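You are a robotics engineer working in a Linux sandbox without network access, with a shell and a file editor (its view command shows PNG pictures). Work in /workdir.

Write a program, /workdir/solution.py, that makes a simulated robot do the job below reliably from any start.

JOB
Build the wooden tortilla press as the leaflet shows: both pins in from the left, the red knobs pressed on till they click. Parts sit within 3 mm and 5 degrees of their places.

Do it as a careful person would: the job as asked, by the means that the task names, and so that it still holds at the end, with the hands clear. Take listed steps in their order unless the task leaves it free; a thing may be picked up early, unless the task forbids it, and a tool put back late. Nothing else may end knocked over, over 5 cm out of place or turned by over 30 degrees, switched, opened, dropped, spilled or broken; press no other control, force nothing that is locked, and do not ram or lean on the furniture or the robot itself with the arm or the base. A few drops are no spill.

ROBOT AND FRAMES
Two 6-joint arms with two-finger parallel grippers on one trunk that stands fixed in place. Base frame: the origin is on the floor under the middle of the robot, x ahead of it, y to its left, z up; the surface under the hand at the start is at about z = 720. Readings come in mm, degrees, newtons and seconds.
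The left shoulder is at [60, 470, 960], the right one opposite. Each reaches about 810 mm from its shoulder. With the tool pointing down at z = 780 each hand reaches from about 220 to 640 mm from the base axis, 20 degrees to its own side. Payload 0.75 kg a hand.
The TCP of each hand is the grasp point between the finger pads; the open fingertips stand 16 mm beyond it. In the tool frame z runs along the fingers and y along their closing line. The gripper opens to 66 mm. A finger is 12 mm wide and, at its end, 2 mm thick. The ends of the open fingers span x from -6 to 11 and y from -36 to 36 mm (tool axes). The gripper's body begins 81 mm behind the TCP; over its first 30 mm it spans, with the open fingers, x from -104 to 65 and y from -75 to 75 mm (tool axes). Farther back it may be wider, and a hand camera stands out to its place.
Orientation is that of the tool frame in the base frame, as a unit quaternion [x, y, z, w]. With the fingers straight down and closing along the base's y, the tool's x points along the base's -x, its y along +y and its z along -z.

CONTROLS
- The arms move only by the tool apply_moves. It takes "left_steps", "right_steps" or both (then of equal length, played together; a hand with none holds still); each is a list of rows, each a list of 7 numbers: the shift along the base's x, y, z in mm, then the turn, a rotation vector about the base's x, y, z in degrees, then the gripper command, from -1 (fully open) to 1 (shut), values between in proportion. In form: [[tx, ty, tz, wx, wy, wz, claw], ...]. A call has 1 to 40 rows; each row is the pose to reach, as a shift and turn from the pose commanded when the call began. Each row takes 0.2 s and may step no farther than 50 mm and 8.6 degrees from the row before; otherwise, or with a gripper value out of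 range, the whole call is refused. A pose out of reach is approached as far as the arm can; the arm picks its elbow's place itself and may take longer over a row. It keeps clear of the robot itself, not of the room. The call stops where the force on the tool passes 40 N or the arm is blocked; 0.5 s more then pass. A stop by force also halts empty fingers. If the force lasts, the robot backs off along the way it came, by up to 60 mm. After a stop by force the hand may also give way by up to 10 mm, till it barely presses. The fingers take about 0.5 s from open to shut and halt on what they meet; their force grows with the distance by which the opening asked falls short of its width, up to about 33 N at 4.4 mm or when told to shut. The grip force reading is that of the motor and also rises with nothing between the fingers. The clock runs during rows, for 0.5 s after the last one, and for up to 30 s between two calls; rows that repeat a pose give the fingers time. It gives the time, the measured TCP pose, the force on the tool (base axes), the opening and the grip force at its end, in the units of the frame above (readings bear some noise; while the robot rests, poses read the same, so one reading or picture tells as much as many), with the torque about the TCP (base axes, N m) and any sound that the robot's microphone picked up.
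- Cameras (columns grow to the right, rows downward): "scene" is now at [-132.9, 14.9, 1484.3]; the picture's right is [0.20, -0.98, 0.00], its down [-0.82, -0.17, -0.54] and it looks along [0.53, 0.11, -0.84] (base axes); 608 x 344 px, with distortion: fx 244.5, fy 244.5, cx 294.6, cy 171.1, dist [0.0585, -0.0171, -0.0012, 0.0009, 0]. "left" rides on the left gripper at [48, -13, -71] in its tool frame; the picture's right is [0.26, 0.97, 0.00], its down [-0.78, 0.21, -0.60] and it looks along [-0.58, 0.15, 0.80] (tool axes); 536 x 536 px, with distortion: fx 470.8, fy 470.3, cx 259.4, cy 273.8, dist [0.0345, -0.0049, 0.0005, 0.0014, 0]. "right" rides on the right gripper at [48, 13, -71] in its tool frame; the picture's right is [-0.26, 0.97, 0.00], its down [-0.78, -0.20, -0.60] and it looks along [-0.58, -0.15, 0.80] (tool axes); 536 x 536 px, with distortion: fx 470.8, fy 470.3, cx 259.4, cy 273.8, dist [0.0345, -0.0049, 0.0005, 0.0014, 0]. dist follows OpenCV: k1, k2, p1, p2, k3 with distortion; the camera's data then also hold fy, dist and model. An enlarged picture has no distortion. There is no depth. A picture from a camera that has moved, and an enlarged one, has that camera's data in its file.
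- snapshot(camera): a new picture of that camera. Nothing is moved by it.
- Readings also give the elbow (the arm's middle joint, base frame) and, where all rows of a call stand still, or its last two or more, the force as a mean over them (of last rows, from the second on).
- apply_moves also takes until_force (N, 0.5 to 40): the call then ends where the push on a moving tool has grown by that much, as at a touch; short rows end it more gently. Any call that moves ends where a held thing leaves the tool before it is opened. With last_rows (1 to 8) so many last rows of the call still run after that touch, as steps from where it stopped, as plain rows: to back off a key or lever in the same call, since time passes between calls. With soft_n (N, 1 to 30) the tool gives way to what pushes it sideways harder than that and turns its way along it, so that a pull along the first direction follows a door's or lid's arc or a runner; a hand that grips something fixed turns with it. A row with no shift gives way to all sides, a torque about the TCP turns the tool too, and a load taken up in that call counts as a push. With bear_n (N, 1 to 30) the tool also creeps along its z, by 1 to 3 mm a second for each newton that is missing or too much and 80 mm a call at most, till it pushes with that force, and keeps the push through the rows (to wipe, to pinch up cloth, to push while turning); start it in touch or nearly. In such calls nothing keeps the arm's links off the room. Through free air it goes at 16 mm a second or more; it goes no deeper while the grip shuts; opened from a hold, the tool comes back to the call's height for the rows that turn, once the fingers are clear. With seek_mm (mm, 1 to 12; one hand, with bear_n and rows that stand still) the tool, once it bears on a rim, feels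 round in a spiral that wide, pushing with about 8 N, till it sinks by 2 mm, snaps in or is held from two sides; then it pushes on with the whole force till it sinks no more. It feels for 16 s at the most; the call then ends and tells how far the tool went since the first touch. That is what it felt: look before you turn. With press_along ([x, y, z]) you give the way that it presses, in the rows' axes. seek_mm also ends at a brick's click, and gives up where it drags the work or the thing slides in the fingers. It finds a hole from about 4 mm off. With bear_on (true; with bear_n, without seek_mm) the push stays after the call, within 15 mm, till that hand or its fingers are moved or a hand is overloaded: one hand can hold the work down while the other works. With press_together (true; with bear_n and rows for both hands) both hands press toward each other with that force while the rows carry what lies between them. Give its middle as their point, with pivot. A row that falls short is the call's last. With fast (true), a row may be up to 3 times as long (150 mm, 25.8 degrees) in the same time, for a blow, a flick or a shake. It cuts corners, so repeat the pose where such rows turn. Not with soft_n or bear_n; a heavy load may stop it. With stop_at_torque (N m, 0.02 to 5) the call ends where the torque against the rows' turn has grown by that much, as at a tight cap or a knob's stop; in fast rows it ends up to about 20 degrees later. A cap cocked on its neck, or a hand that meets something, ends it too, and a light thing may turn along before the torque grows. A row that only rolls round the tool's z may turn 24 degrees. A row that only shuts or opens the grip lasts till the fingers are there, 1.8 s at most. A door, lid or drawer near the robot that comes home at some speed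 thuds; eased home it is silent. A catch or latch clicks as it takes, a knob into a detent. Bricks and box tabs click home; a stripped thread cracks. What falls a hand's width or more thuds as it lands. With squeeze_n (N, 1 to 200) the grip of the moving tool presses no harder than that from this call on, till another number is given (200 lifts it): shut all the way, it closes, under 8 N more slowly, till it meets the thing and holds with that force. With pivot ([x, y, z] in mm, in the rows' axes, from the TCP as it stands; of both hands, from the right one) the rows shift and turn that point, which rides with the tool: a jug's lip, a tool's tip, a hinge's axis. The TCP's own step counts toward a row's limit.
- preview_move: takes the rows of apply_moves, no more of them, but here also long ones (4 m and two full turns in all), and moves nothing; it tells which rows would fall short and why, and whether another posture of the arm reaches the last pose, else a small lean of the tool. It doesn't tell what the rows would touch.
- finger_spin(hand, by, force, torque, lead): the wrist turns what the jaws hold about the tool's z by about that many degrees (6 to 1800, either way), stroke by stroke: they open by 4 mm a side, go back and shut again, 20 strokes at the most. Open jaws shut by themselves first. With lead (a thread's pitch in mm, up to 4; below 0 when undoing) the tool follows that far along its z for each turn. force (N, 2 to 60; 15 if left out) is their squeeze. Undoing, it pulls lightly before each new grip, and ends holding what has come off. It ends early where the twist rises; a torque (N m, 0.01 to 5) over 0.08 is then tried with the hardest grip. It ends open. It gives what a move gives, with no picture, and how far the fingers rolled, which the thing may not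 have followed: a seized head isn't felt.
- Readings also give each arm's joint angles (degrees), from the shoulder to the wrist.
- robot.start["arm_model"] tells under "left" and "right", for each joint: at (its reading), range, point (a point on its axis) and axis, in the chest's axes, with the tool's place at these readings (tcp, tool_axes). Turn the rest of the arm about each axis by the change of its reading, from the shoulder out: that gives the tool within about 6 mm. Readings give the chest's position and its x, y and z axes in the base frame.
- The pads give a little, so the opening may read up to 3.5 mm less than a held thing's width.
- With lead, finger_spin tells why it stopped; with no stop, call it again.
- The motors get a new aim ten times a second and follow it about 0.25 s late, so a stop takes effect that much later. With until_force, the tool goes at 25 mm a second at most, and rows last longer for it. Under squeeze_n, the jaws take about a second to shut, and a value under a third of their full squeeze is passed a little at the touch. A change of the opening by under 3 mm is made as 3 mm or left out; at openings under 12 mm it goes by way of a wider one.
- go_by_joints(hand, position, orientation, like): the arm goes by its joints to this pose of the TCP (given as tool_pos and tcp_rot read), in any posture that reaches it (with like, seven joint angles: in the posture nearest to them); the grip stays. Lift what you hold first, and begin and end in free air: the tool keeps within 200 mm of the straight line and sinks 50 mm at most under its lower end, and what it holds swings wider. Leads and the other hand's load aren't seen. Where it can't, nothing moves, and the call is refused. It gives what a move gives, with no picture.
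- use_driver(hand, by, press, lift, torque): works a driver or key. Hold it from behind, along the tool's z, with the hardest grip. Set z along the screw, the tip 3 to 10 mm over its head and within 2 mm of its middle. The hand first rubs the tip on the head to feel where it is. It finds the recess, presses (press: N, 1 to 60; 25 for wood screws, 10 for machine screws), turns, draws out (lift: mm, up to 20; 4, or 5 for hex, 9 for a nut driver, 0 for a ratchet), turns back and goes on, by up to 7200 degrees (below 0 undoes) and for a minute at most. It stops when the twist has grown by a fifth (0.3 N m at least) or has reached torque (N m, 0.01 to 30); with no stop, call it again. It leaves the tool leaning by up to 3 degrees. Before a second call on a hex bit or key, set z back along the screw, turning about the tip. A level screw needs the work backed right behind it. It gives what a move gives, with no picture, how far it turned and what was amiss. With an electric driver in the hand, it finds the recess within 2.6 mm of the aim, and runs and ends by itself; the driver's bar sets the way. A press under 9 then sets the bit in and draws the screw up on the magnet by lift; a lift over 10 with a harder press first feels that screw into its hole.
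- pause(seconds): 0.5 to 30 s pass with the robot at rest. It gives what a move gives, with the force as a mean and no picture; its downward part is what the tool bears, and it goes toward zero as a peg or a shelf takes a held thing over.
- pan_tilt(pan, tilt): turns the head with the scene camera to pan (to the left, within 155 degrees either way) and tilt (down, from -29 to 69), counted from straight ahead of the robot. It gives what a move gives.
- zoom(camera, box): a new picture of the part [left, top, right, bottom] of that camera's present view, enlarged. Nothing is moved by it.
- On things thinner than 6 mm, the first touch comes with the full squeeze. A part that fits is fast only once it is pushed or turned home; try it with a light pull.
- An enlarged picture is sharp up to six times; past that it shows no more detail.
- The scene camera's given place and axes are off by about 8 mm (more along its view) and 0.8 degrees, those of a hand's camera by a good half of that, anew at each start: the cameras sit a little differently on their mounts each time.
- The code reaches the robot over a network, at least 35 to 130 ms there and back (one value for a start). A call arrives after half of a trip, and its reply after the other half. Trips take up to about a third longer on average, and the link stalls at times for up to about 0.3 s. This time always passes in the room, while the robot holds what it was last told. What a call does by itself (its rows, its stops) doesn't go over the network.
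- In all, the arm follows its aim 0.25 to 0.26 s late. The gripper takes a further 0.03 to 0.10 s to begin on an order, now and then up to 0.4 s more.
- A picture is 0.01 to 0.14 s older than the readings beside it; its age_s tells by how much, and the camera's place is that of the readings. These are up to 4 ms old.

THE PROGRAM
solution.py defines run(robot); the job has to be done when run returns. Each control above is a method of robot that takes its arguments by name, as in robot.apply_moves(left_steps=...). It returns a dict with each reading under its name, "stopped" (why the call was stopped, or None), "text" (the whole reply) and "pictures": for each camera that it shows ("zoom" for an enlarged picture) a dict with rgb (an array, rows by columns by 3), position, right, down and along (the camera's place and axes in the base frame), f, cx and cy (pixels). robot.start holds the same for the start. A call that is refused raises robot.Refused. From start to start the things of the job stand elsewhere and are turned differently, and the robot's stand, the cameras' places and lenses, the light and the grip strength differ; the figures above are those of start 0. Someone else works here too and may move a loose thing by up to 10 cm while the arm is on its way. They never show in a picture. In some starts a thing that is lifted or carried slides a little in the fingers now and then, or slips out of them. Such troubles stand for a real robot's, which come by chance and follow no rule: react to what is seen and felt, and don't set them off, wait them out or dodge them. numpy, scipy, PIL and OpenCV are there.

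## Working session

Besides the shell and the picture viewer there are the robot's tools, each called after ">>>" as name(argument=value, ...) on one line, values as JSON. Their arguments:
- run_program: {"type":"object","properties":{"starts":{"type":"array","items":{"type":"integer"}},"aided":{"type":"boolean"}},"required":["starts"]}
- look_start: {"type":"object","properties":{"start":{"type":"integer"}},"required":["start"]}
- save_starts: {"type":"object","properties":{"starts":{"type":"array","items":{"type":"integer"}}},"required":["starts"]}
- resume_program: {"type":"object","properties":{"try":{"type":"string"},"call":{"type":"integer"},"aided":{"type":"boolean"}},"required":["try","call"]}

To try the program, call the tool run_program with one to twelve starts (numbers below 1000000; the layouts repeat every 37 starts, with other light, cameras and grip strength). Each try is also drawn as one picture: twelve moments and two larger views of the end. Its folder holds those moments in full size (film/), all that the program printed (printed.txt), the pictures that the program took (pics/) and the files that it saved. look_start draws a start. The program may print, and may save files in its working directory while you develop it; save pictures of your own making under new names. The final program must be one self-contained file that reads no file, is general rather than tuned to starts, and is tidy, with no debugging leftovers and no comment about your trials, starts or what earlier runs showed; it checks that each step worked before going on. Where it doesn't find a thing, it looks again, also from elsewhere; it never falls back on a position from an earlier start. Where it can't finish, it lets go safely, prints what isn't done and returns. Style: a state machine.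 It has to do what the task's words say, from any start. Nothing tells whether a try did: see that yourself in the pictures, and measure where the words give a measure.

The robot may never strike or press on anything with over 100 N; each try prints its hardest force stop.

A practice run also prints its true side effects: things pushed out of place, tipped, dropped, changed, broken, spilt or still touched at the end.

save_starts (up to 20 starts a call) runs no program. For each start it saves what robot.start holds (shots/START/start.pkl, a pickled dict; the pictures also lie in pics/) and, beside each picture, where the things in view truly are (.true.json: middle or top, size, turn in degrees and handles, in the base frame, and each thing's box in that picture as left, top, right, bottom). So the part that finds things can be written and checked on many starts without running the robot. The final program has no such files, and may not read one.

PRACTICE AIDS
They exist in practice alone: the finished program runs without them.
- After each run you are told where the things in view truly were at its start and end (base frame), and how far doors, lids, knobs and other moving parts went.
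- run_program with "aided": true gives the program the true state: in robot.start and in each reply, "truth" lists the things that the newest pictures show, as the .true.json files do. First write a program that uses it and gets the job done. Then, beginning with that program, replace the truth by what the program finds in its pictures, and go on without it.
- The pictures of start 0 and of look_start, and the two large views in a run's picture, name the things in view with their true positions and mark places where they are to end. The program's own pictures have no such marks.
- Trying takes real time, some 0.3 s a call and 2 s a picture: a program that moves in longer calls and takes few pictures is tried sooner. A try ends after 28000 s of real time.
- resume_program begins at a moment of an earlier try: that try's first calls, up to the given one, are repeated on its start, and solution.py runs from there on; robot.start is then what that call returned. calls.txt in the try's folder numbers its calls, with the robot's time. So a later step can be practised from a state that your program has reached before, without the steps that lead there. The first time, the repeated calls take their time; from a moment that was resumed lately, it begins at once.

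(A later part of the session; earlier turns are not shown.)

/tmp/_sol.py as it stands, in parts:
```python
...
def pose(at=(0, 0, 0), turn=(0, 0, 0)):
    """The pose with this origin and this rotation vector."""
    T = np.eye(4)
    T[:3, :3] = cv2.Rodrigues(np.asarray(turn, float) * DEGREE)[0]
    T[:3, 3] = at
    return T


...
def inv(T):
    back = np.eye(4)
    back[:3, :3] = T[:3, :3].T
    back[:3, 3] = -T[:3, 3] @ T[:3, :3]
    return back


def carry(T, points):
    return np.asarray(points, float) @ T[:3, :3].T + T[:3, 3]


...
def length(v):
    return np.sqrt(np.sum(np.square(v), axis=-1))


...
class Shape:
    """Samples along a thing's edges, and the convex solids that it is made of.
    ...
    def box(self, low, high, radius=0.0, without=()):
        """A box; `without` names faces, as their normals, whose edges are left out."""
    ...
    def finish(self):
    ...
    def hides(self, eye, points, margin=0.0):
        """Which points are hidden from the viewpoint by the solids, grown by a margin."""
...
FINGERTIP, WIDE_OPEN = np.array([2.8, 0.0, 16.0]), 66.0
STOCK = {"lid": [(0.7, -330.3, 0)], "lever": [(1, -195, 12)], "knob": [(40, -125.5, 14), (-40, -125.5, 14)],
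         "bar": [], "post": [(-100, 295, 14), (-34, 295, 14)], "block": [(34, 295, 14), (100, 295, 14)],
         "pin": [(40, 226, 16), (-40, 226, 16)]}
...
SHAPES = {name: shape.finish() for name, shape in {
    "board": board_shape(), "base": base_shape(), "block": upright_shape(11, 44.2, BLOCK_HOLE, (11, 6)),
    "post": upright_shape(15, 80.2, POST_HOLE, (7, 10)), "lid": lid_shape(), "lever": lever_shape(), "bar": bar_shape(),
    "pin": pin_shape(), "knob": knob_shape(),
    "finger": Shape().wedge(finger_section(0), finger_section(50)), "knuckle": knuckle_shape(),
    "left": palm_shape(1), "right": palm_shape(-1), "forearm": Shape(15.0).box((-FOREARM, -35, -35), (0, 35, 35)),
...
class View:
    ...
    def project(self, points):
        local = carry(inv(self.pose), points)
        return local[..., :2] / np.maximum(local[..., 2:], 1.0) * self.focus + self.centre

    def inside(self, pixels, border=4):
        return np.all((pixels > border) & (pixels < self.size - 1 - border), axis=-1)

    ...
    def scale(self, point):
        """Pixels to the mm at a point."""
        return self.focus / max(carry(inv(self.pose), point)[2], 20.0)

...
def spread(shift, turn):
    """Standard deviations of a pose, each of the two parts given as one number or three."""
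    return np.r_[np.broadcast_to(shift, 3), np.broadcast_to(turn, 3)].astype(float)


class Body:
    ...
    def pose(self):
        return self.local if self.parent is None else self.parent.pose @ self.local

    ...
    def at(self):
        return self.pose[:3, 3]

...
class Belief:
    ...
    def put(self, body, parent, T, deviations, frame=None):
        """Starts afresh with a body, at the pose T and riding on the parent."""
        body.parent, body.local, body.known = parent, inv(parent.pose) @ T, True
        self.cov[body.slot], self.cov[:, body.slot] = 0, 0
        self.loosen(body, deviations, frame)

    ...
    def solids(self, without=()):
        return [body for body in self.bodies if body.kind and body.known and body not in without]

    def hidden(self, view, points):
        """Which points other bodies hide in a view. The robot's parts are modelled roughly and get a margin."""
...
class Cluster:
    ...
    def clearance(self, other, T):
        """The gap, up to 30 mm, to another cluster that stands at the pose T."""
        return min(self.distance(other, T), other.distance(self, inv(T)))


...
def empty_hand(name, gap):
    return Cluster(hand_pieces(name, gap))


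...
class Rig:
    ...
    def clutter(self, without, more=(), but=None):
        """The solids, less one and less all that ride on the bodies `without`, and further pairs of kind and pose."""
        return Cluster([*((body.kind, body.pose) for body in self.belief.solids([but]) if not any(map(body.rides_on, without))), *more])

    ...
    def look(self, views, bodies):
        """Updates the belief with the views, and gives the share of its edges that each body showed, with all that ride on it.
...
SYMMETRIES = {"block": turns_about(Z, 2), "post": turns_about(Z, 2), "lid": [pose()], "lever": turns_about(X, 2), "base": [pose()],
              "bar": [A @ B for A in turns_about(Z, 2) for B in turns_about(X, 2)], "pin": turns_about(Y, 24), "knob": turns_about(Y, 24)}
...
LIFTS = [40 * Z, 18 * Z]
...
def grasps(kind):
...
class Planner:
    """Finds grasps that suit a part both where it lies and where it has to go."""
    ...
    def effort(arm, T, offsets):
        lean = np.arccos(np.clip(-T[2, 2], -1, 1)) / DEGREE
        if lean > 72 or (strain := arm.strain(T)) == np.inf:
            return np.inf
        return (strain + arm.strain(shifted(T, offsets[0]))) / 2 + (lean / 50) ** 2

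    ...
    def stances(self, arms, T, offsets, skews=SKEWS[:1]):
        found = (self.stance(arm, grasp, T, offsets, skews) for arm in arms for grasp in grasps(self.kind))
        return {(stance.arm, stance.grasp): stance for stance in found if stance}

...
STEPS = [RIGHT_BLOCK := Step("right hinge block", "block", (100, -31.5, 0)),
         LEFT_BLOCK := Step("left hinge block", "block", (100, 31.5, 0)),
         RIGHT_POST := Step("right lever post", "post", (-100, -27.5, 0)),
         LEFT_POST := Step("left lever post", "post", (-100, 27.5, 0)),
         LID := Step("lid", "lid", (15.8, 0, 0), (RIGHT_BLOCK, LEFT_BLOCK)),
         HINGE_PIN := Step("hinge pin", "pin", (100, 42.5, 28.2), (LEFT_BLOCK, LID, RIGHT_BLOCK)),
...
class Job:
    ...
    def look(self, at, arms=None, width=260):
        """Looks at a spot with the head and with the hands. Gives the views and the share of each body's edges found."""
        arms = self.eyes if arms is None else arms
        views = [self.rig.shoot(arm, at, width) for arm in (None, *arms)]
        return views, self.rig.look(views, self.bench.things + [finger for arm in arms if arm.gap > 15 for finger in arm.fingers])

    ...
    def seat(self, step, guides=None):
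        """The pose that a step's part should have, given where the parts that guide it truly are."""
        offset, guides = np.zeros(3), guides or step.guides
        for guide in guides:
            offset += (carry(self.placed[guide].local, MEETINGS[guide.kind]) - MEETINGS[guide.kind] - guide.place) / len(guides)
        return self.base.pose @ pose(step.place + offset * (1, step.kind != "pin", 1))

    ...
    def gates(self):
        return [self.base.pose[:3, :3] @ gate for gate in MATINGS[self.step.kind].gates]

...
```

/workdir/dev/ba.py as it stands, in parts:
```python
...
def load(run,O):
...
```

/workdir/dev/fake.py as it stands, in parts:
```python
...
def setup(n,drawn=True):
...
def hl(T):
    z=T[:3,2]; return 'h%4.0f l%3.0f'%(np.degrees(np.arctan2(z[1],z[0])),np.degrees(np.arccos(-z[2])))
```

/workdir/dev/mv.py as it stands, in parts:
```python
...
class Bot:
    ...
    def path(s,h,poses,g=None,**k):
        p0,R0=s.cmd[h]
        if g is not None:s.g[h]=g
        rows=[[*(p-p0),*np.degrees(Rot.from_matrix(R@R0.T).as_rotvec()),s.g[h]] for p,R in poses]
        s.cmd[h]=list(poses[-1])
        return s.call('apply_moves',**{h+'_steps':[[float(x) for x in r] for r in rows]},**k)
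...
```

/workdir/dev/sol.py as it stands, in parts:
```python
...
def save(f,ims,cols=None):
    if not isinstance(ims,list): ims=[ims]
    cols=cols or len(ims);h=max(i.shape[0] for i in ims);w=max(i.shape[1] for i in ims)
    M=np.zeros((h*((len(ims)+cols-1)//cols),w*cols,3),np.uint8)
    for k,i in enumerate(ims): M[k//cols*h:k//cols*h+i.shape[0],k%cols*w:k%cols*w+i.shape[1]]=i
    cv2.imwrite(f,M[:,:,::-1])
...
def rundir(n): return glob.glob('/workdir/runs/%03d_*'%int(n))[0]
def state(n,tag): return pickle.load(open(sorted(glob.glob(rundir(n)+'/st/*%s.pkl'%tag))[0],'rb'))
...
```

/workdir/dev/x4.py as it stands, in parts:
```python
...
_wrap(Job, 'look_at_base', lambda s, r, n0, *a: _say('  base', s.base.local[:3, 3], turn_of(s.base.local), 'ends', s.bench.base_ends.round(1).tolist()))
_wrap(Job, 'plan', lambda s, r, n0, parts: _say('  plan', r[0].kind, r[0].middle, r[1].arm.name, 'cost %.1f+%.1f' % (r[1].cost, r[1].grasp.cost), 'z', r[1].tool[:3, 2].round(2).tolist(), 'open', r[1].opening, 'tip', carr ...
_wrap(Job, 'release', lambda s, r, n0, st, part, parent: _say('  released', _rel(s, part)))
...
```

```bash
cd /workdir/dev; cat fake.py; cat > pl3.py <<'E'
from fake import *
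job=setup(int(sys.argv[1]))
kn=[p for p in job.bench.parts if p.kind=='knob']; kn.sort(key=lambda p:p.at[0])
for step in STEPS[:-1]:
    part=[p for p in job.bench.parts if p.kind==step.kind and p not in job.placed.values()]
    part=min(part,key=lambda p:p.at[0])
    job.belief.put(part,job.base,job.seat(step),spread(.3,.3)); job.placed[step]=part
job.step=step=STEPS[-1]; part=kn[1]; print(part.at)
pl=Planner(job.rig,job.bench,part)
for nm,st in (('pick',pl.stances(job.rig.arms,part.pose,LIFTS)),('place',pl.stances([job.rig.right],job.seat(step),job.gates()))):
    print(nm)
    for (arm,g),s in st.items(): print('  ',arm.name,'w',g.width,'z',g.pose[:3,2].round(2),'x',g.pose[:3,0].round(2),'tip',carry(g.pose,FINGERTIP).round(0),'cost %.1f'%s.cost,hl(s.tool),s.opening)
E
python3 pl3.py 1
```

```text
from sol import *
class Fake:
    class Refused(Exception): pass
    def __init__(s,n): s.start=pickle.load(open('/workdir/shots/%d/start.pkl'%n,'rb'))
NAMES={'hinge block':'block','lever post':'post','press lid':'lid','pressure bar':'bar','press lever':'lever','steel pin':'pin','red knob':'knob'}
def truth(n): return json.load(open('/workdir/shots/%d/pics/000_scene.true.json'%n))['things']
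def setup(n,drawn=True):
    job=Job(Fake(n)); b=job.bench; th=truth(n)
    c=[t for t in th if t['name'] in('tortilla press board','press base')][0]['centre']
    b.board.local=pose((c[0],c[1],729))
    if drawn: b.base.local=resting_base(DRAWN_EDGE+120-c[0])
    for arm in job.rig.arms: arm.linkage.q=inverse(arm.side,PARK[arm.name]); arm.linkage.cached=(None,None)
    for arm in job.rig.arms:
        frames,_,tool=links(arm.side,arm.q); arm.forearm.local=inv(tool)@frames[3]
    for t in th:
        k=NAMES.get(t['name'])
        if not k: continue
        p=[p for p in b.parts if p.kind==k and not p.known][0]
        if k in('pin','knob'): R=pose()
        elif t['tilt']>60: R=turned((t['yaw']+90)*Z,90*X)
        else: R=turned((t['yaw']+90)*Z)
        T=shifted(R,np.array(t['centre'])-carry(R,SHAPES[k].middle))
        if k=='bar' and t['tilt']: T[2,3]=736
        job.belief.put(p,b.board,T,spread(.5,.5))
    return job
def hl(T):
    z=T[:3,2]; return 'h%4.0f l%3.0f'%(np.degrees(np.arctan2(z[1],z[0])),np.degrees(np.arccos(-z[2])))
[ 625.  -115.5  743. ]
pick
place
   right w 22 z [0.   0.87 0.5 ] x [ 0.   -0.5   0.87] tip [ 0. -3.  4.] cost 4.9 h 110 l 68 36
   right w 22 z [0.   0.87 0.5 ] x [ 0.   -0.5   0.87] tip [ 0. -5.  3.] cost 3.8 h 110 l 68 36
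   right w 22 z [0.   0.87 0.5 ] x [ 0.   -0.5   0.87] tip [ 0. -7.  2.] cost 3.1 h 104 l 63 36
   right w 22 z [0.   0.87 0.5 ] x [ 0.   -0.5   0.87] tip [ 0. -9.  1.] cost 3.0 h 110 l 68 36
   right w 22 z [0.   0.71 0.71] x [ 0.   -0.71  0.71] tip [ 0. -4.  6.] cost 3.7 h 113 l 50 36
   right w 22 z [0.   0.71 0.71] x [ 0.   -0.71  0.71] tip [ 0. -6.  4.] cost 2.8 h 100 l 46 36
   right w 22 z [0.   0.71 0.71] x [ 0.   -0.71  0.71] tip [ 0. -8.  2.] cost 2.3 h 113 l 50 36
   right w 22 z [0.   0.71 0.71] x [ 0.   -0.71  0.71] tip [ 0. -9.  1.] cost 1.8 h 113 l 50 36
   right w 22 z [0.   0.5  0.87] x [ 0.   -0.87  0.5 ] tip [ 0. -4. 10.] cost 3.1 h 107 l 32 36
   right w 22 z [0.   0.5  0.87] x [ 0.   -0.87  0.5 ] tip [ 0. -6.  7.] cost 2.2 h 107 l 32 36
   right w 22 z [0.   0.5  0.87] x [ 0.   -0.87  0.5 ] tip [ 0. -7.  5.] cost 1.4 h 107 l 32 36
   right w 22 z [0.   0.5  0.87] x [ 0.   -0.87  0.5 ] tip [ 0. -8.  3.] cost 1.0 h 107 l 32 36
   right w 22 z [0.   0.5  0.87] x [ 0.   -0.87  0.5 ] tip [ 0. -9.  1.] cost 1.1 h 126 l 38 36
   right w 22 z [0.   0.26 0.97] x [ 0.   -0.97  0.26] tip [ 0. -7. 11.] cost 2.3 h  72 l 16 36
   right w 22 z [0.   0.26 0.97] x [ 0.   -0.97  0.26] tip [ 0. -8.  8.] cost 1.8 h  72 l 16 36
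   right w 22 z [0.   0.26 0.97] x [ 0.   -0.97  0.26] tip [ 0. -9.  5.] cost 1.2 h  72 l 16 36
   right w 22 z [0.   0.26 0.97] x [ 0.   -0.97  0.26] tip [ 0. -9.  3.] cost 0.9 h  72 l 16 36
   right w 22 z [0.   0.26 0.97] x [ 0.   -0.97  0.26] tip [  0. -10.   1.] cost 0.5 h  72 l 16 36
   right w 22 z [0. 0. 1.] x [ 0. -1.  0.] tip [  0. -10.   6.] cost 3.6 h 180 l 40 36
   right w 22 z [0. 0. 1.] x [ 0. -1.  0.] tip [  0. -10.   4.] cost 2.9 h 180 l 25 36
   right w 22 z [0. 0. 1.] x [ 0. -1.  0.] tip [  0. -10.   2.] cost 2.8 h 180 l 25 36
   right w 22 z [ 0. -0. -1.] x [ 0.  1. -0.] tip [  0. -10. -11.] cost 3.4 h-180 l 25 36
   right w 22 z [ 0. -0. -1.] x [ 0.  1. -0.] tip [  0. -10.  -8.] cost 2.9 h-180 l 25 36
   right w 22 z [ 0. -0. -1.] x [ 0.  1. -0.] tip [  0. -10.  -6.] cost 2.9 h-180 l 25 36
   right w 22 z [ 0. -0. -1.] x [ 0.  1. -0.] tip [  0. -10.  -4.] cost 2.6 h-180 l 25 36
   right w 22 z [ 0. -0. -1.] x [ 0.  1. -0.] tip [  0. -10.  -2.] cost 2.4 h-180 l 25 36
   right w 22 z [ 0.    0.26 -0.97] x [0.   0.97 0.26] tip [  0.  -7. -11.] cost 1.8 h 123 l 18 36
   right w 22 z [ 0.    0.26 -0.97] x [0.   0.97 0.26] tip [ 0. -8. -8.] cost 1.3 h 123 l 18 36
   right w 22 z [ 0.    0.26 -0.97] x [0.   0.97 0.26] tip [ 0. -9. -5.] cost 0.9 h 123 l 18 36
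   right w 22 z [ 0.    0.26 -0.97] x [0.   0.97 0.26] tip [ 0. -9. -3.] cost 0.9 h 123 l 18 36
   right w 22 z [ 0.    0.26 -0.97] x [0.   0.97 0.26] tip [  0. -10.  -1.] cost 0.9 h 123 l 18 36
   right w 22 z [ 0.    0.5  -0.87] x [0.   0.87 0.5 ] tip [  0.  -4. -10.] cost 3.3 h 107 l 32 36
   right w 22 z [ 0.    0.5  -0.87] x [0.   0.87 0.5 ] tip [ 0. -6. -7.] cost 2.6 h 107 l 32 36
   right w 22 z [ 0.    0.5  -0.87] x [0.   0.87 0.5 ] tip [ 0. -7. -5.] cost 1.7 h 107 l 32 36
   right w 22 z [ 0.    0.5  -0.87] x [0.   0.87 0.5 ] tip [ 0. -8. -3.] cost 1.5 h 107 l 32 36
   right w 22 z [ 0.    0.5  -0.87] x [0.   0.87 0.5 ] tip [ 0. -9. -1.] cost 1.4 h 107 l 32 36
   right w 22 z [ 0.    0.71 -0.71] x [0.   0.71 0.71] tip [ 0. -4. -6.] cost 3.6 h 113 l 50 36
   right w 22 z [ 0.    0.71 -0.71] x [0.   0.71 0.71] tip [ 0. -6. -4.] cost 2.4 h 100 l 46 36
   right w 22 z [ 0.    0.71 -0.71] x [0.   0.71 0.71] tip [ 0. -8. -2.] cost 2.2 h 100 l 46 36
   right w 22 z [ 0.    0.71 -0.71] x [0.   0.71 0.71] tip [ 0. -9. -1.] cost 1.7 h 113 l 50 36
   right w 22 z [ 0.    0.87 -0.5 ] x [0.   0.5  0.87] tip [ 0. -3. -4.] cost 4.3 h  96 l 61 36
   right w 22 z [ 0.    0.87 -0.5 ] x [0.   0.5  0.87] tip [ 0. -5. -3.] cost 3.4 h  96 l 61 36
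   right w 22 z [ 0.    0.87 -0.5 ] x [0.   0.5  0.87] tip [ 0. -7. -2.] cost 2.5 h 104 l 63 36
   right w 22 z [ 0.    0.87 -0.5 ] x [0.   0.5  0.87] tip [ 0. -9. -1.] cost 2.4 h  96 l 61 36
   right w 22 z [0.   0.87 0.5 ] x [ 0.    0.5  -0.87] tip [ 0. -3.  4.] cost 4.3 h  96 l 61 36
   right w 22 z [0.   0.87 0.5 ] x [ 0.    0.5  -0.87] tip [ 0. -5.  3.] cost 3.4 h  96 l 61 36
   right w 22 z [0.   0.87 0.5 ] x [ 0.    0.5  -0.87] tip [ 0. -7.  2.] cost 2.5 h 104 l 63 36
   right w 22 z [0.   0.87 0.5 ] x [ 0.    0.5  -0.87] tip [ 0. -9.  1.] cost 2.4 h  96 l 61 36
   right w 22 z [0.   0.71 0.71] x [ 0.    0.71 -0.71] tip [ 0. -4.  6.] cost 3.6 h 113 l 50 36
   right w 22 z [0.   0.71 0.71] x [ 0.    0.71 -0.71] tip [ 0. -6.  4.] cost 2.4 h 100 l 46 36
   right w 22 z [0.   0.71 0.71] x [ 0.    0.71 -0.71] tip [ 0. -8.  2.] cost 2.2 h 100 l 46 36
   right w 22 z [0.   0.71 0.71] x [ 0.    0.71 -0.71] tip [ 0. -9.  1.] cost 1.7 h 113 l 50 36
   right w 22 z [0.   0.5  0.87] x [ 0.    0.87 -0.5 ] tip [ 0. -4. 10.] cost 3.3 h 107 l 32 36
   right w 22 z [0.   0.5  0.87] x [ 0.    0.87 -0.5 ] tip [ 0. -6.  7.] cost 2.6 h 107 l 32 36
   right w 22 z [0.   0.5  0.87] x [ 0.    0.87 -0.5 ] tip [ 0. -7.  5.] cost 1.7 h 107 l 32 36
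   right w 22 z [0.   0.5  0.87] x [ 0.    0.87 -0.5 ] tip [ 0. -8.  3.] cost 1.5 h 107 l 32 36
   right w 22 z [0.   0.5  0.87] x [ 0.    0.87 -0.5 ] tip [ 0. -9.  1.] cost 1.4 h 107 l 32 36
   right w 22 z [0.   0.26 0.97] x [ 0.    0.97 -0.26] tip [ 0. -7. 11.] cost 1.8 h 123 l 18 36
   right w 22 z [0.   0.26 0.97] x [ 0.    0.97 -0.26] tip [ 0. -8.  8.] cost 1.3 h 123 l 18 36
   right w 22 z [0.   0.26 0.97] x [ 0.    0.97 -0.26] tip [ 0. -9.  5.] cost 0.9 h 123 l 18 36
   right w 22 z [0.   0.26 0.97] x [ 0.    0.97 -0.26] tip [ 0. -9.  3.] cost 0.9 h 123 l 18 36
   right w 22 z [0.   0.26 0.97] x [ 0.    0.97 -0.26] tip [  0. -10.   1.] cost 0.9 h 123 l 18 36
   right w 22 z [0. 0. 1.] x [ 0.  1. -0.] tip [  0. -10.  11.] cost 3.4 h 180 l 25 36
   right w 22 z [0. 0. 1.] x [ 0.  1. -0.] tip [  0. -10.   8.] cost 2.9 h 180 l 25 36
   right w 22 z [0. 0. 1.] x [ 0.  1. -0.] tip [  0. -10.   6.] cost 2.9 h 180 l 25 36
   right w 22 z [0. 0. 1.] x [ 0.  1. -0.] tip [  0. -10.   4.] cost 2.6 h 180 l 25 36
   right w 22 z [0. 0. 1.] x [ 0.  1. -0.] tip [  0. -10.   2.] cost 2.4 h 180 l 25 36
   right w 22 z [ 0. -0. -1.] x [ 0. -1.  0.] tip [  0. -10.  -6.] cost 3.6 h-180 l 40 36
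   right w 22 z [ 0. -0. -1.] x [ 0. -1.  0.] tip [  0. -10.  -4.] cost 2.9 h-180 l 25 36
   right w 22 z [ 0. -0. -1.] x [ 0. -1.  0.] tip [  0. -10.  -2.] cost 2.8 h-180 l 25 36
   right w 22 z [ 0.    0.26 -0.97] x [ 0.   -0.97 -0.26] tip [  0.  -7. -11.] cost 2.3 h  72 l 16 36
   right w 22 z [ 0.    0.26 -0.97] x [ 0.   -0.97 -0.26] tip [ 0. -8. -8.] cost 1.8 h  72 l 16 36
   right w 22 z [ 0.    0.26 -0.97] x [ 0.   -0.97 -0.26] tip [ 0. -9. -5.] cost 1.2 h  72 l 16 36
   right w 22 z [ 0.    0.26 -0.97] x [ 0.   -0.97 -0.26] tip [ 0. -9. -3.] cost 0.9 h  72 l 16 36
   right w 22 z [ 0.    0.26 -0.97] x [ 0.   -0.97 -0.26] tip [  0. -10.  -1.] cost 0.5 h  72 l 16 36
   right w 22 z [ 0.    0.5  -0.87] x [ 0.   -0.87 -0.5 ] tip [  0.  -4. -10.] cost 3.1 h 107 l 32 36
   right w 22 z [ 0.    0.5  -0.87] x [ 0.   -0.87 -0.5 ] tip [ 0. -6. -7.] cost 2.2 h 107 l 32 36
   right w 22 z [ 0.    0.5  -0.87] x [ 0.   -0.87 -0.5 ] tip [ 0. -7. -5.] cost 1.4 h 107 l 32 36
   right w 22 z [ 0.    0.5  -0.87] x [ 0.   -0.87 -0.5 ] tip [ 0. -8. -3.] cost 1.0 h 107 l 32 36
   right w 22 z [ 0.    0.5  -0.87] x [ 0.   -0.87 -0.5 ] tip [ 0. -9. -1.] cost 1.1 h 126 l 38 36
   right w 22 z [ 0.    0.71 -0.71] x [ 0.   -0.71 -0.71] tip [ 0. -4. -6.] cost 3.7 h 113 l 50 36
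   right w 22 z [ 0.    0.71 -0.71] x [ 0.   -0.71 -0.71] tip [ 0. -6. -4.] cost 2.8 h 100 l 46 36
   right w 22 z [ 0.    0.71 -0.71] x [ 0.   -0.71 -0.71] tip [ 0. -8. -2.] cost 2.3 h 113 l 50 36
   right w 22 z [ 0.    0.71 -0.71] x [ 0.   -0.71 -0.71] tip [ 0. -9. -1.] cost 1.8 h 113 l 50 36
   right w 22 z [ 0.    0.87 -0.5 ] x [ 0.   -0.5  -0.87] tip [ 0. -3. -4.] cost 4.9 h 110 l 68 36
   right w 22 z [ 0.    0.87 -0.5 ] x [ 0.   -0.5  -0.87] tip [ 0. -5. -3.] cost 3.8 h 110 l 68 36
   right w 22 z [ 0.    0.87 -0.5 ] x [ 0.   -0.5  -0.87] tip [ 0. -7. -2.] cost 3.1 h 104 l 63 36
   right w 22 z [ 0.    0.87 -0.5 ] x [ 0.   -0.5  -0.87] tip [ 0. -9. -1.] cost 3.0 h 110 l 68 36
```

```bash
cd /workdir/dev; cat ../src/a_geometry.py | sed -n 75,148p; cat > pl4.py <<'E'
from fake import *
job=setup(1)
kn=[p for p in job.bench.parts if p.kind=='knob']; kn.sort(key=lambda p:p.at[0]); part=kn[1]
pl=Planner(job.rig,job.bench,part); arm=job.rig.right
for g in grasps('knob'):
    z=g.pose[:3,2]; tip=carry(g.pose,FINGERTIP)
    if g.width==22 and z[2]<-0.8 and z[1]>0.1 and g.cost>1.8:
        print('z',z.round(2),'x',g.pose[:3,0].round(2),tip.round(1))
        for k in (0,1,2,3,4,-1,-2,-3,-4):
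            T=part.pose@SYMMETRIES['knob'][k]@g.pose
            e=pl.effort(arm,T,LIFTS)
            if e<np.inf: print('   ',k,hl(T),'%.1f'%e,'open %.1f %.1f shut %.1f'%(pl.clutter.clearance(empty_hand('right',36),T),pl.clutter.clearance(empty_hand('right',30),T),pl.clutter.clearance(empty_hand('right',22),T)))
E
python3 pl4.py
```

```text
def blend(A, B, share):
    T = A @ pose(turn=share * turn_of(inv(A) @ B))
    T[:3, 3] += share * (B[:3, 3] - A[:3, 3])
    return T


def twist_map(T):
    """Maps a small shift and turn in the axes of T to a twist (mm, rad) about the world's origin."""
    R = T[:3, :3]
    return np.block([[R, np.cross(T[:3, 3], R.T).T * DEGREE], [np.zeros((3, 3)), R * DEGREE]])


# ------------------------------------------------------------------------------------------------ arm kinematics

SIDES = {"left": 1, "right": -1}
UPPER_ARM, ELBOW_SET, FOREARM, HAND = 305.9, 78.77, 300.0, 199.7
JOINT_LOW = np.array([-175, -104, 2, -175, -105, -175])
JOINT_HIGH = np.array([175, 70, 178, 175, 126, 175])
FLANGE = pose(turn=90 * Y)


def shoulder(side):
    return np.array([60.0, 470.0 * side, 960.0])


def links(side, q):
    """The frames of the six joints, the joints' axes and the tool's pose."""
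    steps = ((shoulder(side), -side * Z, q[0]), (0 * X, Y, q[1] - ELBOW_SET), (UPPER_ARM * X, Y, q[2] + ELBOW_SET - 90),
             (FOREARM * X, -side * X, q[3]), (0 * X, Y, q[4]), (0 * X, -side * X, q[5]))
    T, frames, axes = np.eye(4), [], []
    for at, axis, angle in steps:
        T = T @ pose(at, axis * angle)
        frames.append(T)
        axes.append(T[:3, :3] @ axis)
    return np.array(frames), np.array(axes), T @ pose(HAND * X) @ FLANGE


def forward(side, q):
    return links(side, q)[2]


def jacobian(side, q, point):
    """The shift (mm) of a point that rides on the tool, and the tool's turn, for each degree of each joint."""
    frames, axes, _ = links(side, q)
    return np.vstack([np.cross(axes, point - frames[:, :3, 3]).T * DEGREE, axes.T])


def wrist_reach(side, T):
    return length(T[:3, 3] - HAND * T[:3, 2] - shoulder(side))


def inverse(side, T, like=None):
    """Joint angles for a tool pose, with the wrist bent down or as in `like`; None if it is out of reach."""
    wrist = T[:3, 3] - HAND * T[:3, 2] - shoulder(side)
    span = length(wrist)
    if not 100 < span < UPPER_ARM + FOREARM - 0.01:
        return None
    heading = np.arctan2(wrist[1], wrist[0]) / DEGREE
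    rise = (np.arcsin(wrist[2] / span) + np.arccos((UPPER_ARM**2 + span**2 - FOREARM**2) / (2 * UPPER_ARM * span))) / DEGREE
    bend = 180 - np.arccos((UPPER_ARM**2 + FOREARM**2 - span**2) / (2 * UPPER_ARM * FOREARM)) / DEGREE
    M = turned(heading * Z, (bend - rise) * Y)[:3, :3].T @ T[:3, :3] @ FLANGE[:3, :3].T
    roll, pitch, spin = np.array([np.arctan2(M[1, 0], -M[2, 0]), np.arccos(np.clip(M[0, 0], -1, 1)),
                                  np.arctan2(M[0, 1], M[0, 2])]) / DEGREE
    q = np.array([-side * heading, ELBOW_SET - rise, 90 - ELBOW_SET + bend, -side * roll, pitch, -side * spin])
    if like is None:
        return q
    postures = [q, q * [1, 1, 1, 1, -1, 1] + [0, 0, 0, 180, 0, 180]]
    return min((like + (p - like + 180) % 360 - 180 for p in postures), key=lambda p: np.abs(p - like).sum())


def pointing(heading, lean, roll=0):
    """The tool's rotation with the fingers leaning from straight down toward a heading."""
    return turned(heading * Z, (180 - lean) * Y, roll * Z)

z [ 0.    0.26 -0.97] x [0.   0.97 0.26] [ 0.  -9.6 -1.4]
    -2 h  28 l 33 2.4 open 0.2 -2.1 shut -1.4
    -4 h  17 l 61 5.2 open -19.1 -19.1 shut -19.1
z [ 0.    0.5  -0.87] x [0.   0.87 0.5 ] [ 0.  -9.2 -1.3]
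    -1 h  66 l 33 3.6 open 2.4 -0.5 shut -1.0
    -2 h  49 l 41 3.0 open -2.6 -2.4 shut -1.7
z [ 0.    0.26 -0.97] x [ 0.   -0.97 -0.26] [ 0.  -9.6 -1.4]
    -2 h  28 l 33 1.9 open 0.2 -2.1 shut -1.4
    -4 h  17 l 61 4.7 open -14.9 -14.9 shut -14.9
z [ 0.    0.5  -0.87] x [ 0.   -0.87 -0.5 ] [ 0.  -9.2 -1.3]
    -2 h  49 l 41 3.2 open -0.3 -2.1 shut -1.1
```

```bash
cd /workdir; grep -n "hinge knob\|plan knob" runs/01[789]_start1/dev.txt | head -20; sed -n '/pick hinge knob/,/mate hinge knob/p' runs/018_start1/dev.txt runs/019_start1/dev.txt | cut -c1-200 | head -40
```

```text
runs/018_start1/dev.txt:322: 319   442 ===== pick hinge knob 1 cpu 83
runs/018_start1/dev.txt:323: 319   442   plan knob [ 548.4 -125.8  740.5] right cost 2.9+1.9 z [0.0, 0.48, -0.88] open 36 tip [ 0.  -9.2  1.3]
runs/018_start1/dev.txt:330: 331   484 ===== mate hinge knob 1 cpu 102
runs/018_start1/dev.txt:354: 354   515 ===== next_step hinge knob 1 cpu 116
runs/018_start1/dev.txt:356: 354   515 ===== mate hinge knob 2 cpu 116
runs/018_start1/dev.txt:387: 387   561 ===== next_step hinge knob 2 cpu 132
runs/018_start1/dev.txt:389: 387   561 ===== mate hinge knob 3 cpu 132
runs/018_start1/dev.txt:420: 430   607 ===== next_step hinge knob 3 cpu 140
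runs/018_start1/dev.txt:421: 430   607   placed hinge knob [100.6 -42.   30.8] [ -0.7 178.6   5.1] misfit [-1.   3.   3.3]
runs/018_start1/dev.txt:422: 430   607 ===== push_home hinge knob 1 cpu 140
runs/018_start1/dev.txt:441: 473   663 ===== next_step hinge knob 4 cpu 149
runs/018_start1/dev.txt:442: 473   663   placed hinge knob [ 99.6 -43.2  29. ] [  2.5 178.1   4.6] misfit [0.2 1.  3.3]
runs/018_start1/dev.txt:443: 473   663 ===== push_home hinge knob 2 cpu 149
runs/018_start1/dev.txt:462: 505   706 ===== next_step hinge knob 5 cpu 158
runs/018_start1/dev.txt:463: 505   706   placed hinge knob [ 99.4 -42.1  28.3] [  1.2 177.7   3.2] misfit [-0.9  0.3  2.2]
runs/018_start1/dev.txt:464: 505   706 ===== push_home hinge knob 3 cpu 158
runs/018_start1/dev.txt:483: 538   749 ===== next_step hinge knob 6 cpu 166
runs/018_start1/dev.txt:484: 538   749   placed hinge knob [ 98.9 -42.5  27.9] [  1.  179.    1.3] misfit [-0.5  0.3  1. ]
runs/018_start1/dev.txt:485: 538   749 ===== push_home hinge knob 4 cpu 166
runs/019_start1/dev.txt:1: 331     0 ===== mate hinge knob 1 cpu 1
 319   442 ===== pick hinge knob 1 cpu 83
 319   442   plan knob [ 548.4 -125.8  740.5] right cost 2.9+1.9 z [0.0, 0.48, -0.88] open 36 tip [ 0.  -9.2  1.3]
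 320   466   travel l [329.1 469.9 981.1] miss 7.4 2.0 q [ -0. -16. 119.  -1.  76.   3.]
 321   472   travel r [ 546.7 -144.   765.6] miss 4.9 0.4 q [24. 51. 68. 33. 53. 98.]
 323   472 look 0323_066 board 0.93 base 0.97 lid 1.00 lever 0.82 knob 0.89 knob 0.65 block 0.94 block 0.91 pin 0.73 finger 0.90 finger 0.80 | l 0.1/0.0 r 1.4/0.1 cpu 0.4
 325   475   settle r 2 calls miss [-1.1 -0.2  2.7] ang 0.5 F [19.1  8.5 -9. ]
 329   480   settle r 3 calls miss [-0.3 -0.8  0.8] ang 0.4 F [ 13.3   7.6 -10.2]
 330   482   grip r 0 -> 20.7
 331   484 ===== mate hinge knob 1 cpu 102
```

```bash
cd /workdir/dev; python3 - <<'E'
from sol import *
job,views,bodies,a,k,truth=state(18,'look0323_066')
job.rig.look(views,bodies)
v=views[1]; im=v.rgb.copy()
big=cv2.resize(im,None,fx=2,fy=2,interpolation=cv2.INTER_CUBIC)
b2=big.copy()
kn=[p for p in job.bench.parts if p.kind=='knob']
for x,y,z in STOCK['knob']:
  for low, high in (((-14, -21), (-9.5, 2)), ((9.5, -21), (14, 2)), ((-10, -23), (10, -20))):
    s=Shape(1.0).box((x + low[0], y + low[1], 0), (x + high[0], y + high[1], 8)).finish()
    for u in v.project(carry(job.bench.board.pose,s.points))*2+0.5: cv2.circle(b2,(int(u[0]),int(u[1])),1,(0,255,255),-1)
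save('/workdir/m.png',[big[100:900,:],b2[100:900,:]],1)
E
```

```text
(no output)
```

View /workdir/m.png

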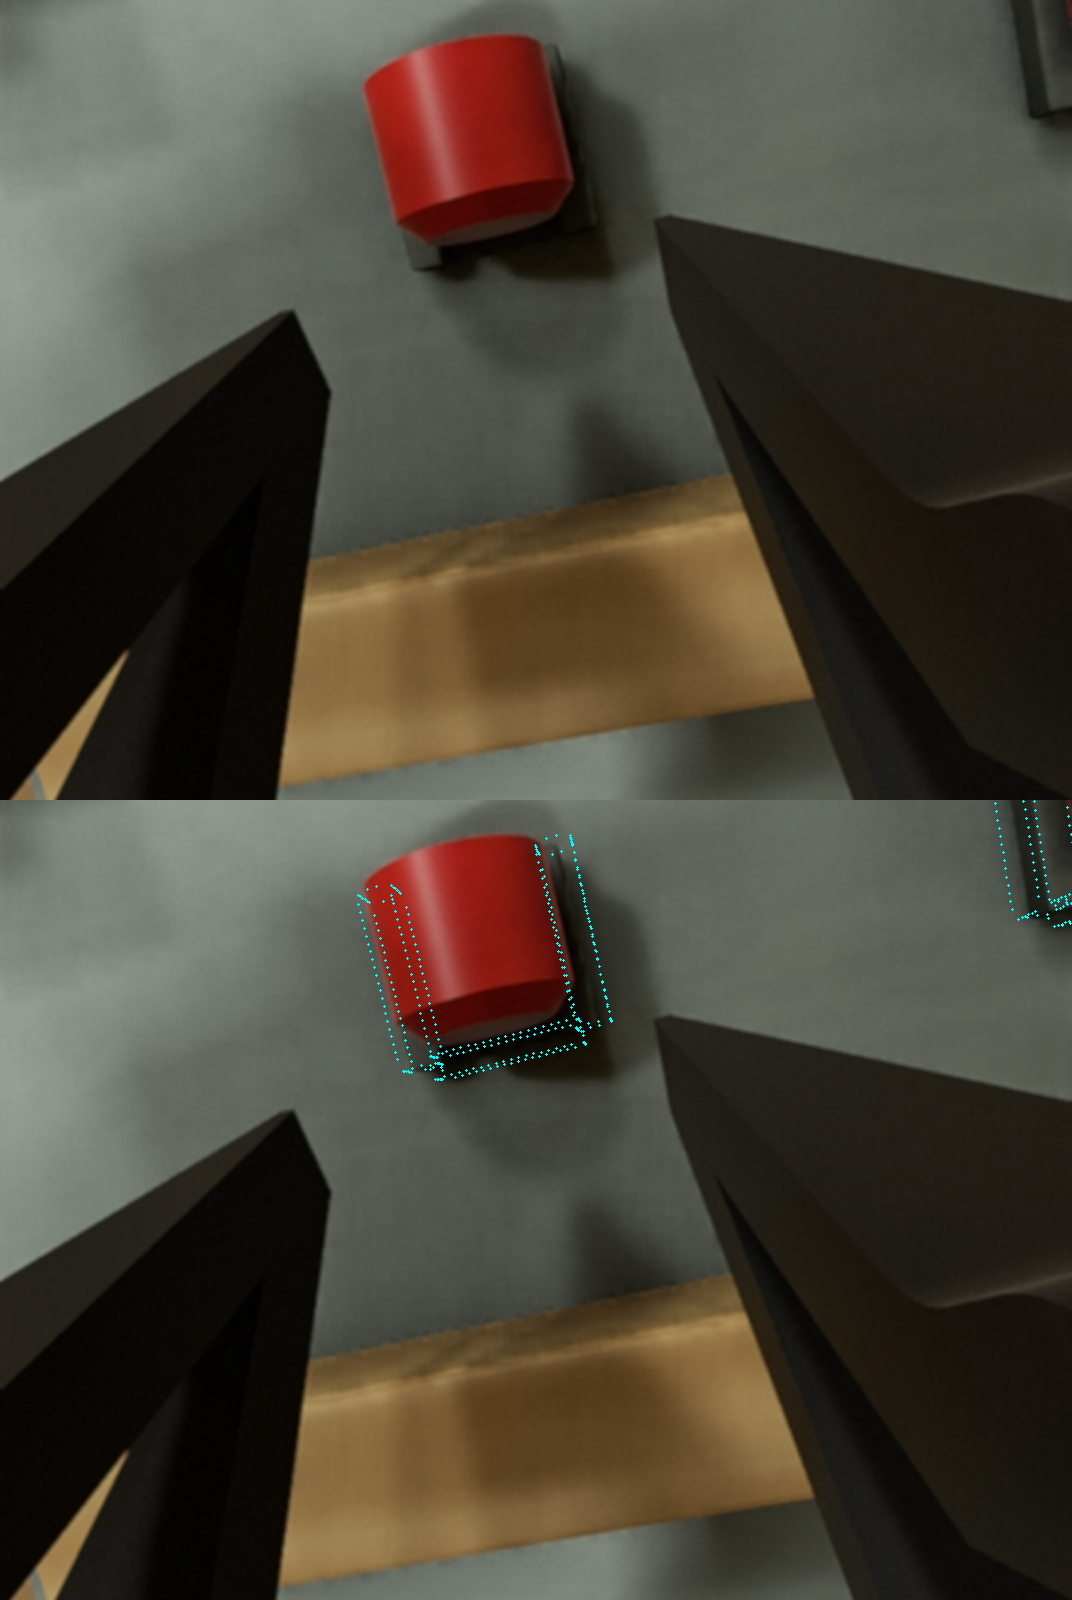

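```bash
cd /workdir/dev; cat > q2.py <<'E'
from sol import *
ims=[];keep=[]
for run in (18,19):
  for f in sorted(glob.glob(rundir(run)+'/st/look*.pkl')):
    n=int(os.path.basename(f)[4:8])
    if not (331<=n<=335 or 416<=n<=432): continue
    job,views,bodies,a,k,truth=pickle.load(open(f,'rb'))
    job.rig.look(views,bodies)
    for v in views:
        P=carry(job.bench.board.pose,(-40,-135,4)); u=v.project(P)
        if v.inside(u,20) and not job.belief.hidden(v,P[None]+[[0,0,6]])[0]:
            s=v.scale(P); print(run,n,v.camera.parent.kind,'scale %.1f'%s,carry(inv(job.bench.board.pose),v.pose[:3,3]))
            if s>1.5:
                r=int(26*s); M=np.array([[450/2/r,0,225-u[0]*225/r],[0,225/r,225-u[1]*225/r]])
                im=cv2.warpAffine(v.rgb,M,(450,450),flags=cv2.INTER_CUBIC); ims.append(im); keep.append((v,job.bench.board.pose,M))
pickle.dump(keep,open('/tmp/cradle.pkl','wb'))
save('/workdir/m.png',ims,3)
E
python3 q2.py
```

```text
18 333 None scale 1.1 [-699.66   -6.25  759.61]
18 430 left scale 1.5 [-164.1   135.05  164.7 ]
19 333 None scale 1.1 [-699.66   -6.25  759.61]
19 416 None scale 1.0 [-699.44   -6.68  759.8 ]
19 420 None scale 1.2 [-699.43   -6.69  759.82]
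19 432 None scale 1.1 [-699.41   -6.67  759.85]Traceback (most recent call last):
  File "/workdir/dev/q2.py", line 17, in <module>
    save('/workdir/m.png',ims,3)
    ~~~~^^^^^^^^^^^^^^^^^^^^^^^^
  File "/workdir/dev/sol.py", line 16, in save
    cols=cols or len(ims);h=max(i.shape[0] for i in ims);w=max(i.shape[1] for i in ims)
                            ~~~^^^^^^^^^^^^^^^^^^^^^^^^^
ValueError: max() iterable argument is empty
```

View /workdir/m.png

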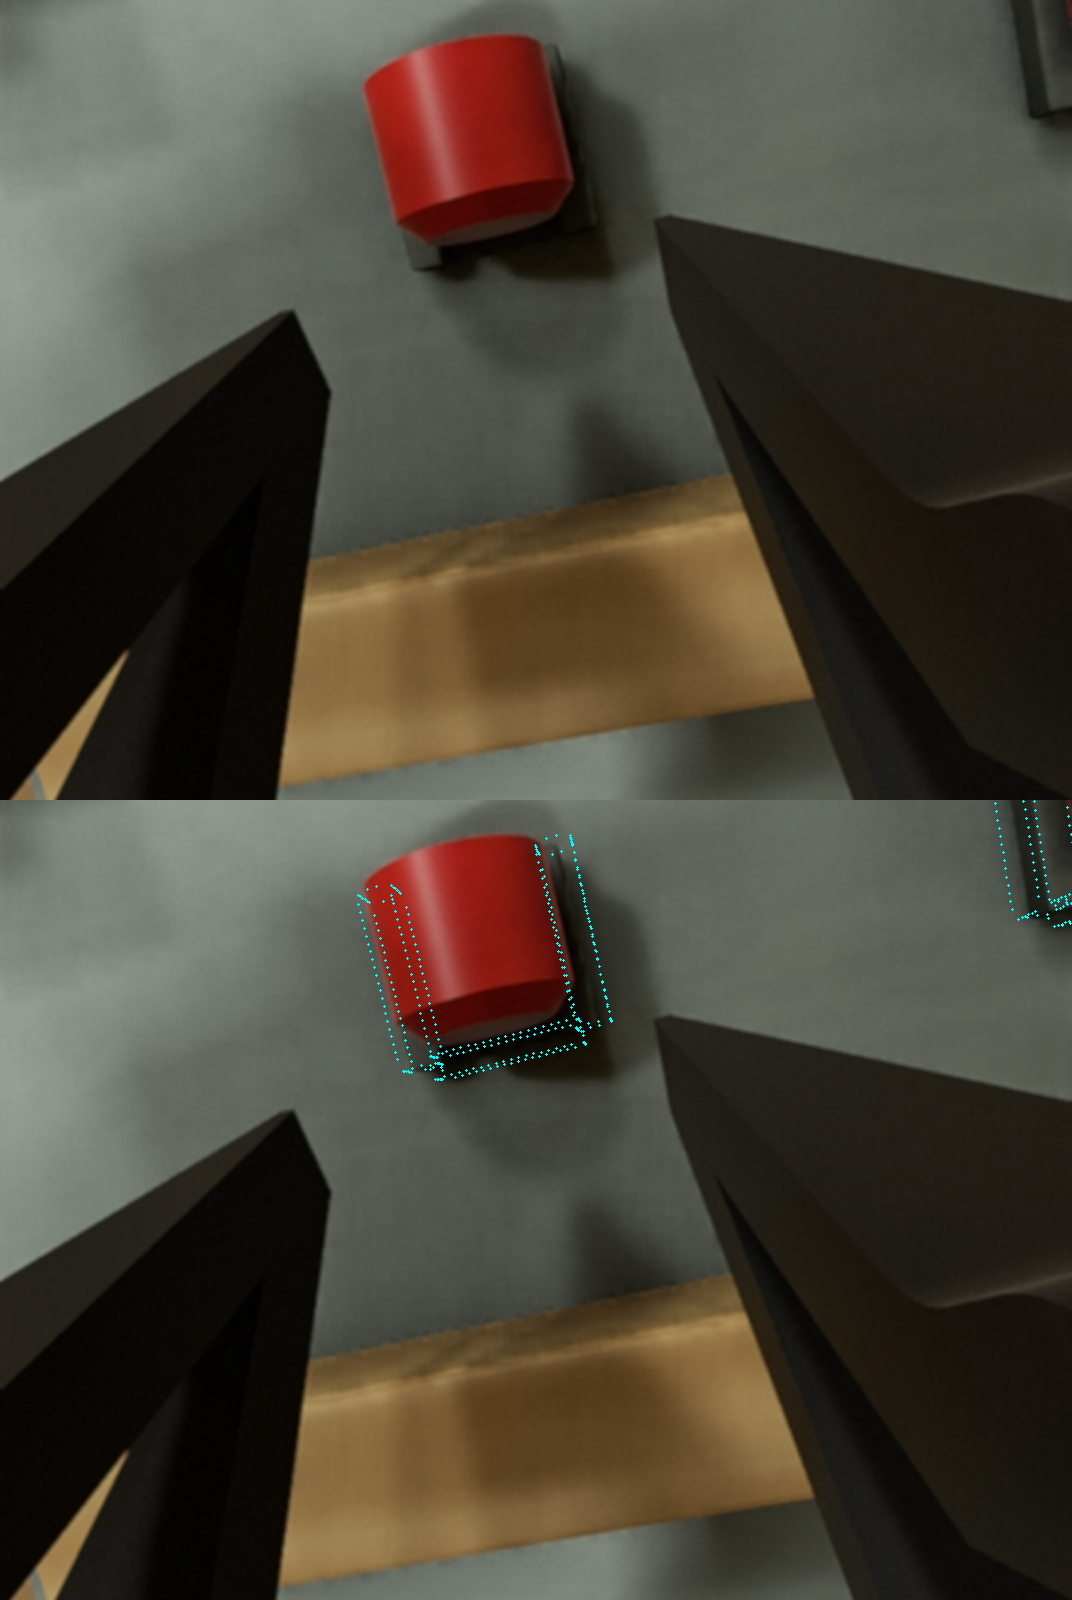

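```bash
cd /workdir/dev; cat > q2.py <<'E'
from sol import *
found=[]
for run in (18,19,20,22):
  for f in sorted(glob.glob(rundir(run)+'/st/look*.pkl')):
    n=int(os.path.basename(f)[4:8])
    job,views,bodies,a,k,truth=pickle.load(open(f,'rb'))
    for v in views[1:]:
        v.pose=v.camera.pose
        for cx in (-40,40):
            P=carry(job.bench.board.pose,(cx,-135,4)); u=v.project(P)
            if v.inside(u,25) and carry(inv(v.pose),P)[2]>30 and v.scale(P)>1.7:
                hid=any(SHAPES[b.kind].hides(carry(inv(b.pose),v.pose[:3,3]),carry(inv(b.pose),P[None]+[[0,0,6]]))[0] for b in job.belief.solids() if b.kind not in('knob','board'))
                empty=not any(p.kind=='knob' and length(p.middle-P)<20 for p in job.bench.parts)
                if not hid: found.append((run,n,cx,empty,round(v.scale(P),1),carry(inv(job.bench.board.pose),v.pose[:3,3]).round(),f))
for x in found: print(x[:-1])
pickle.dump(found,open('/tmp/found.pkl','wb'))
E
python3 q2.py
```

```text
(18, 323, -40, False, np.float64(3.8), array([ -27., -155.,  132.]))
(18, 333, -40, True, np.float64(3.4), array([ -26., -135.,  145.]))
(18, 337, -40, True, np.float64(3.3), array([ -25., -136.,  148.]))
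(18, 341, -40, True, np.float64(3.3), array([ -25., -136.,  149.]))
(18, 347, -40, True, np.float64(3.2), array([ -24., -136.,  151.]))
(19, 333, -40, True, np.float64(3.4), array([ -26., -135.,  145.]))
(19, 337, -40, True, np.float64(3.3), array([ -25., -136.,  148.]))
(19, 342, -40, True, np.float64(3.3), array([ -25., -136.,  149.]))
(19, 347, -40, True, np.float64(3.3), array([ -24., -136.,  150.]))
(19, 432, 40, False, np.float64(3.4), array([ -62., -181.,  115.]))
(20, 432, 40, False, np.float64(3.4), array([ -62., -181.,  115.]))
(22, 432, 40, False, np.float64(3.4), array([ -62., -181.,  115.]))
```

```bash
cd /workdir/dev; cat > q3.py <<'E'
from sol import *
found=pickle.load(open('/tmp/found.pkl','rb'))
ims=[];ims2=[]
a,b,y0,y1,h=map(float,sys.argv[1:6])
for run,n,cx,empty,s,_,f in [found[0],found[1],found[9]]:
    job,views,bodies,_a,k,truth=pickle.load(open(f,'rb'))
    job.rig.look(views,bodies); v=views[1]
    P=carry(job.bench.board.pose,(cx,-135,4)); u=v.project(P)
    r=int(22*s); M=np.array([[225/r,0,225-u[0]*225/r],[0,225/r,225-u[1]*225/r]])
    im=cv2.warpAffine(v.rgb,M,(450,450),flags=cv2.INTER_CUBIC); im=((im/255.)**0.6*255).astype(np.uint8); ims.append(im.copy())
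    for sx in (-1,1):
        lo,hi=np.sort([[cx+sx*a,-125.5+y0,0],[cx+sx*b,-125.5+y1,h]],axis=0)
        sh=Shape(1.0).box(lo,hi).finish()
        for w in v.project(carry(job.bench.board.pose,sh.points))@M[:,:2].T+M[:,2]: cv2.circle(im,(int(w[0]),int(w[1])),1,(0,255,255),-1)
    ims2.append(im)
    print([carry(inv(job.bench.board.pose),p.at) for p in job.bench.parts if p.kind=='knob'])
save('/workdir/m.png',ims+ims2,3)
E
python3 q3.py 8.5 12.5 -21 2 7
```

```text
[array([ -40.09, -125.63,   13.71]), array([  40.71, -126.36,   13.68])]
[array([ -38.65, -125.3 ,   53.7 ]), array([  40.69, -126.35,   13.7 ])]
[array([-111.54,  -43.58,   66.1 ]), array([  40.69, -126.35,   13.77])]
```

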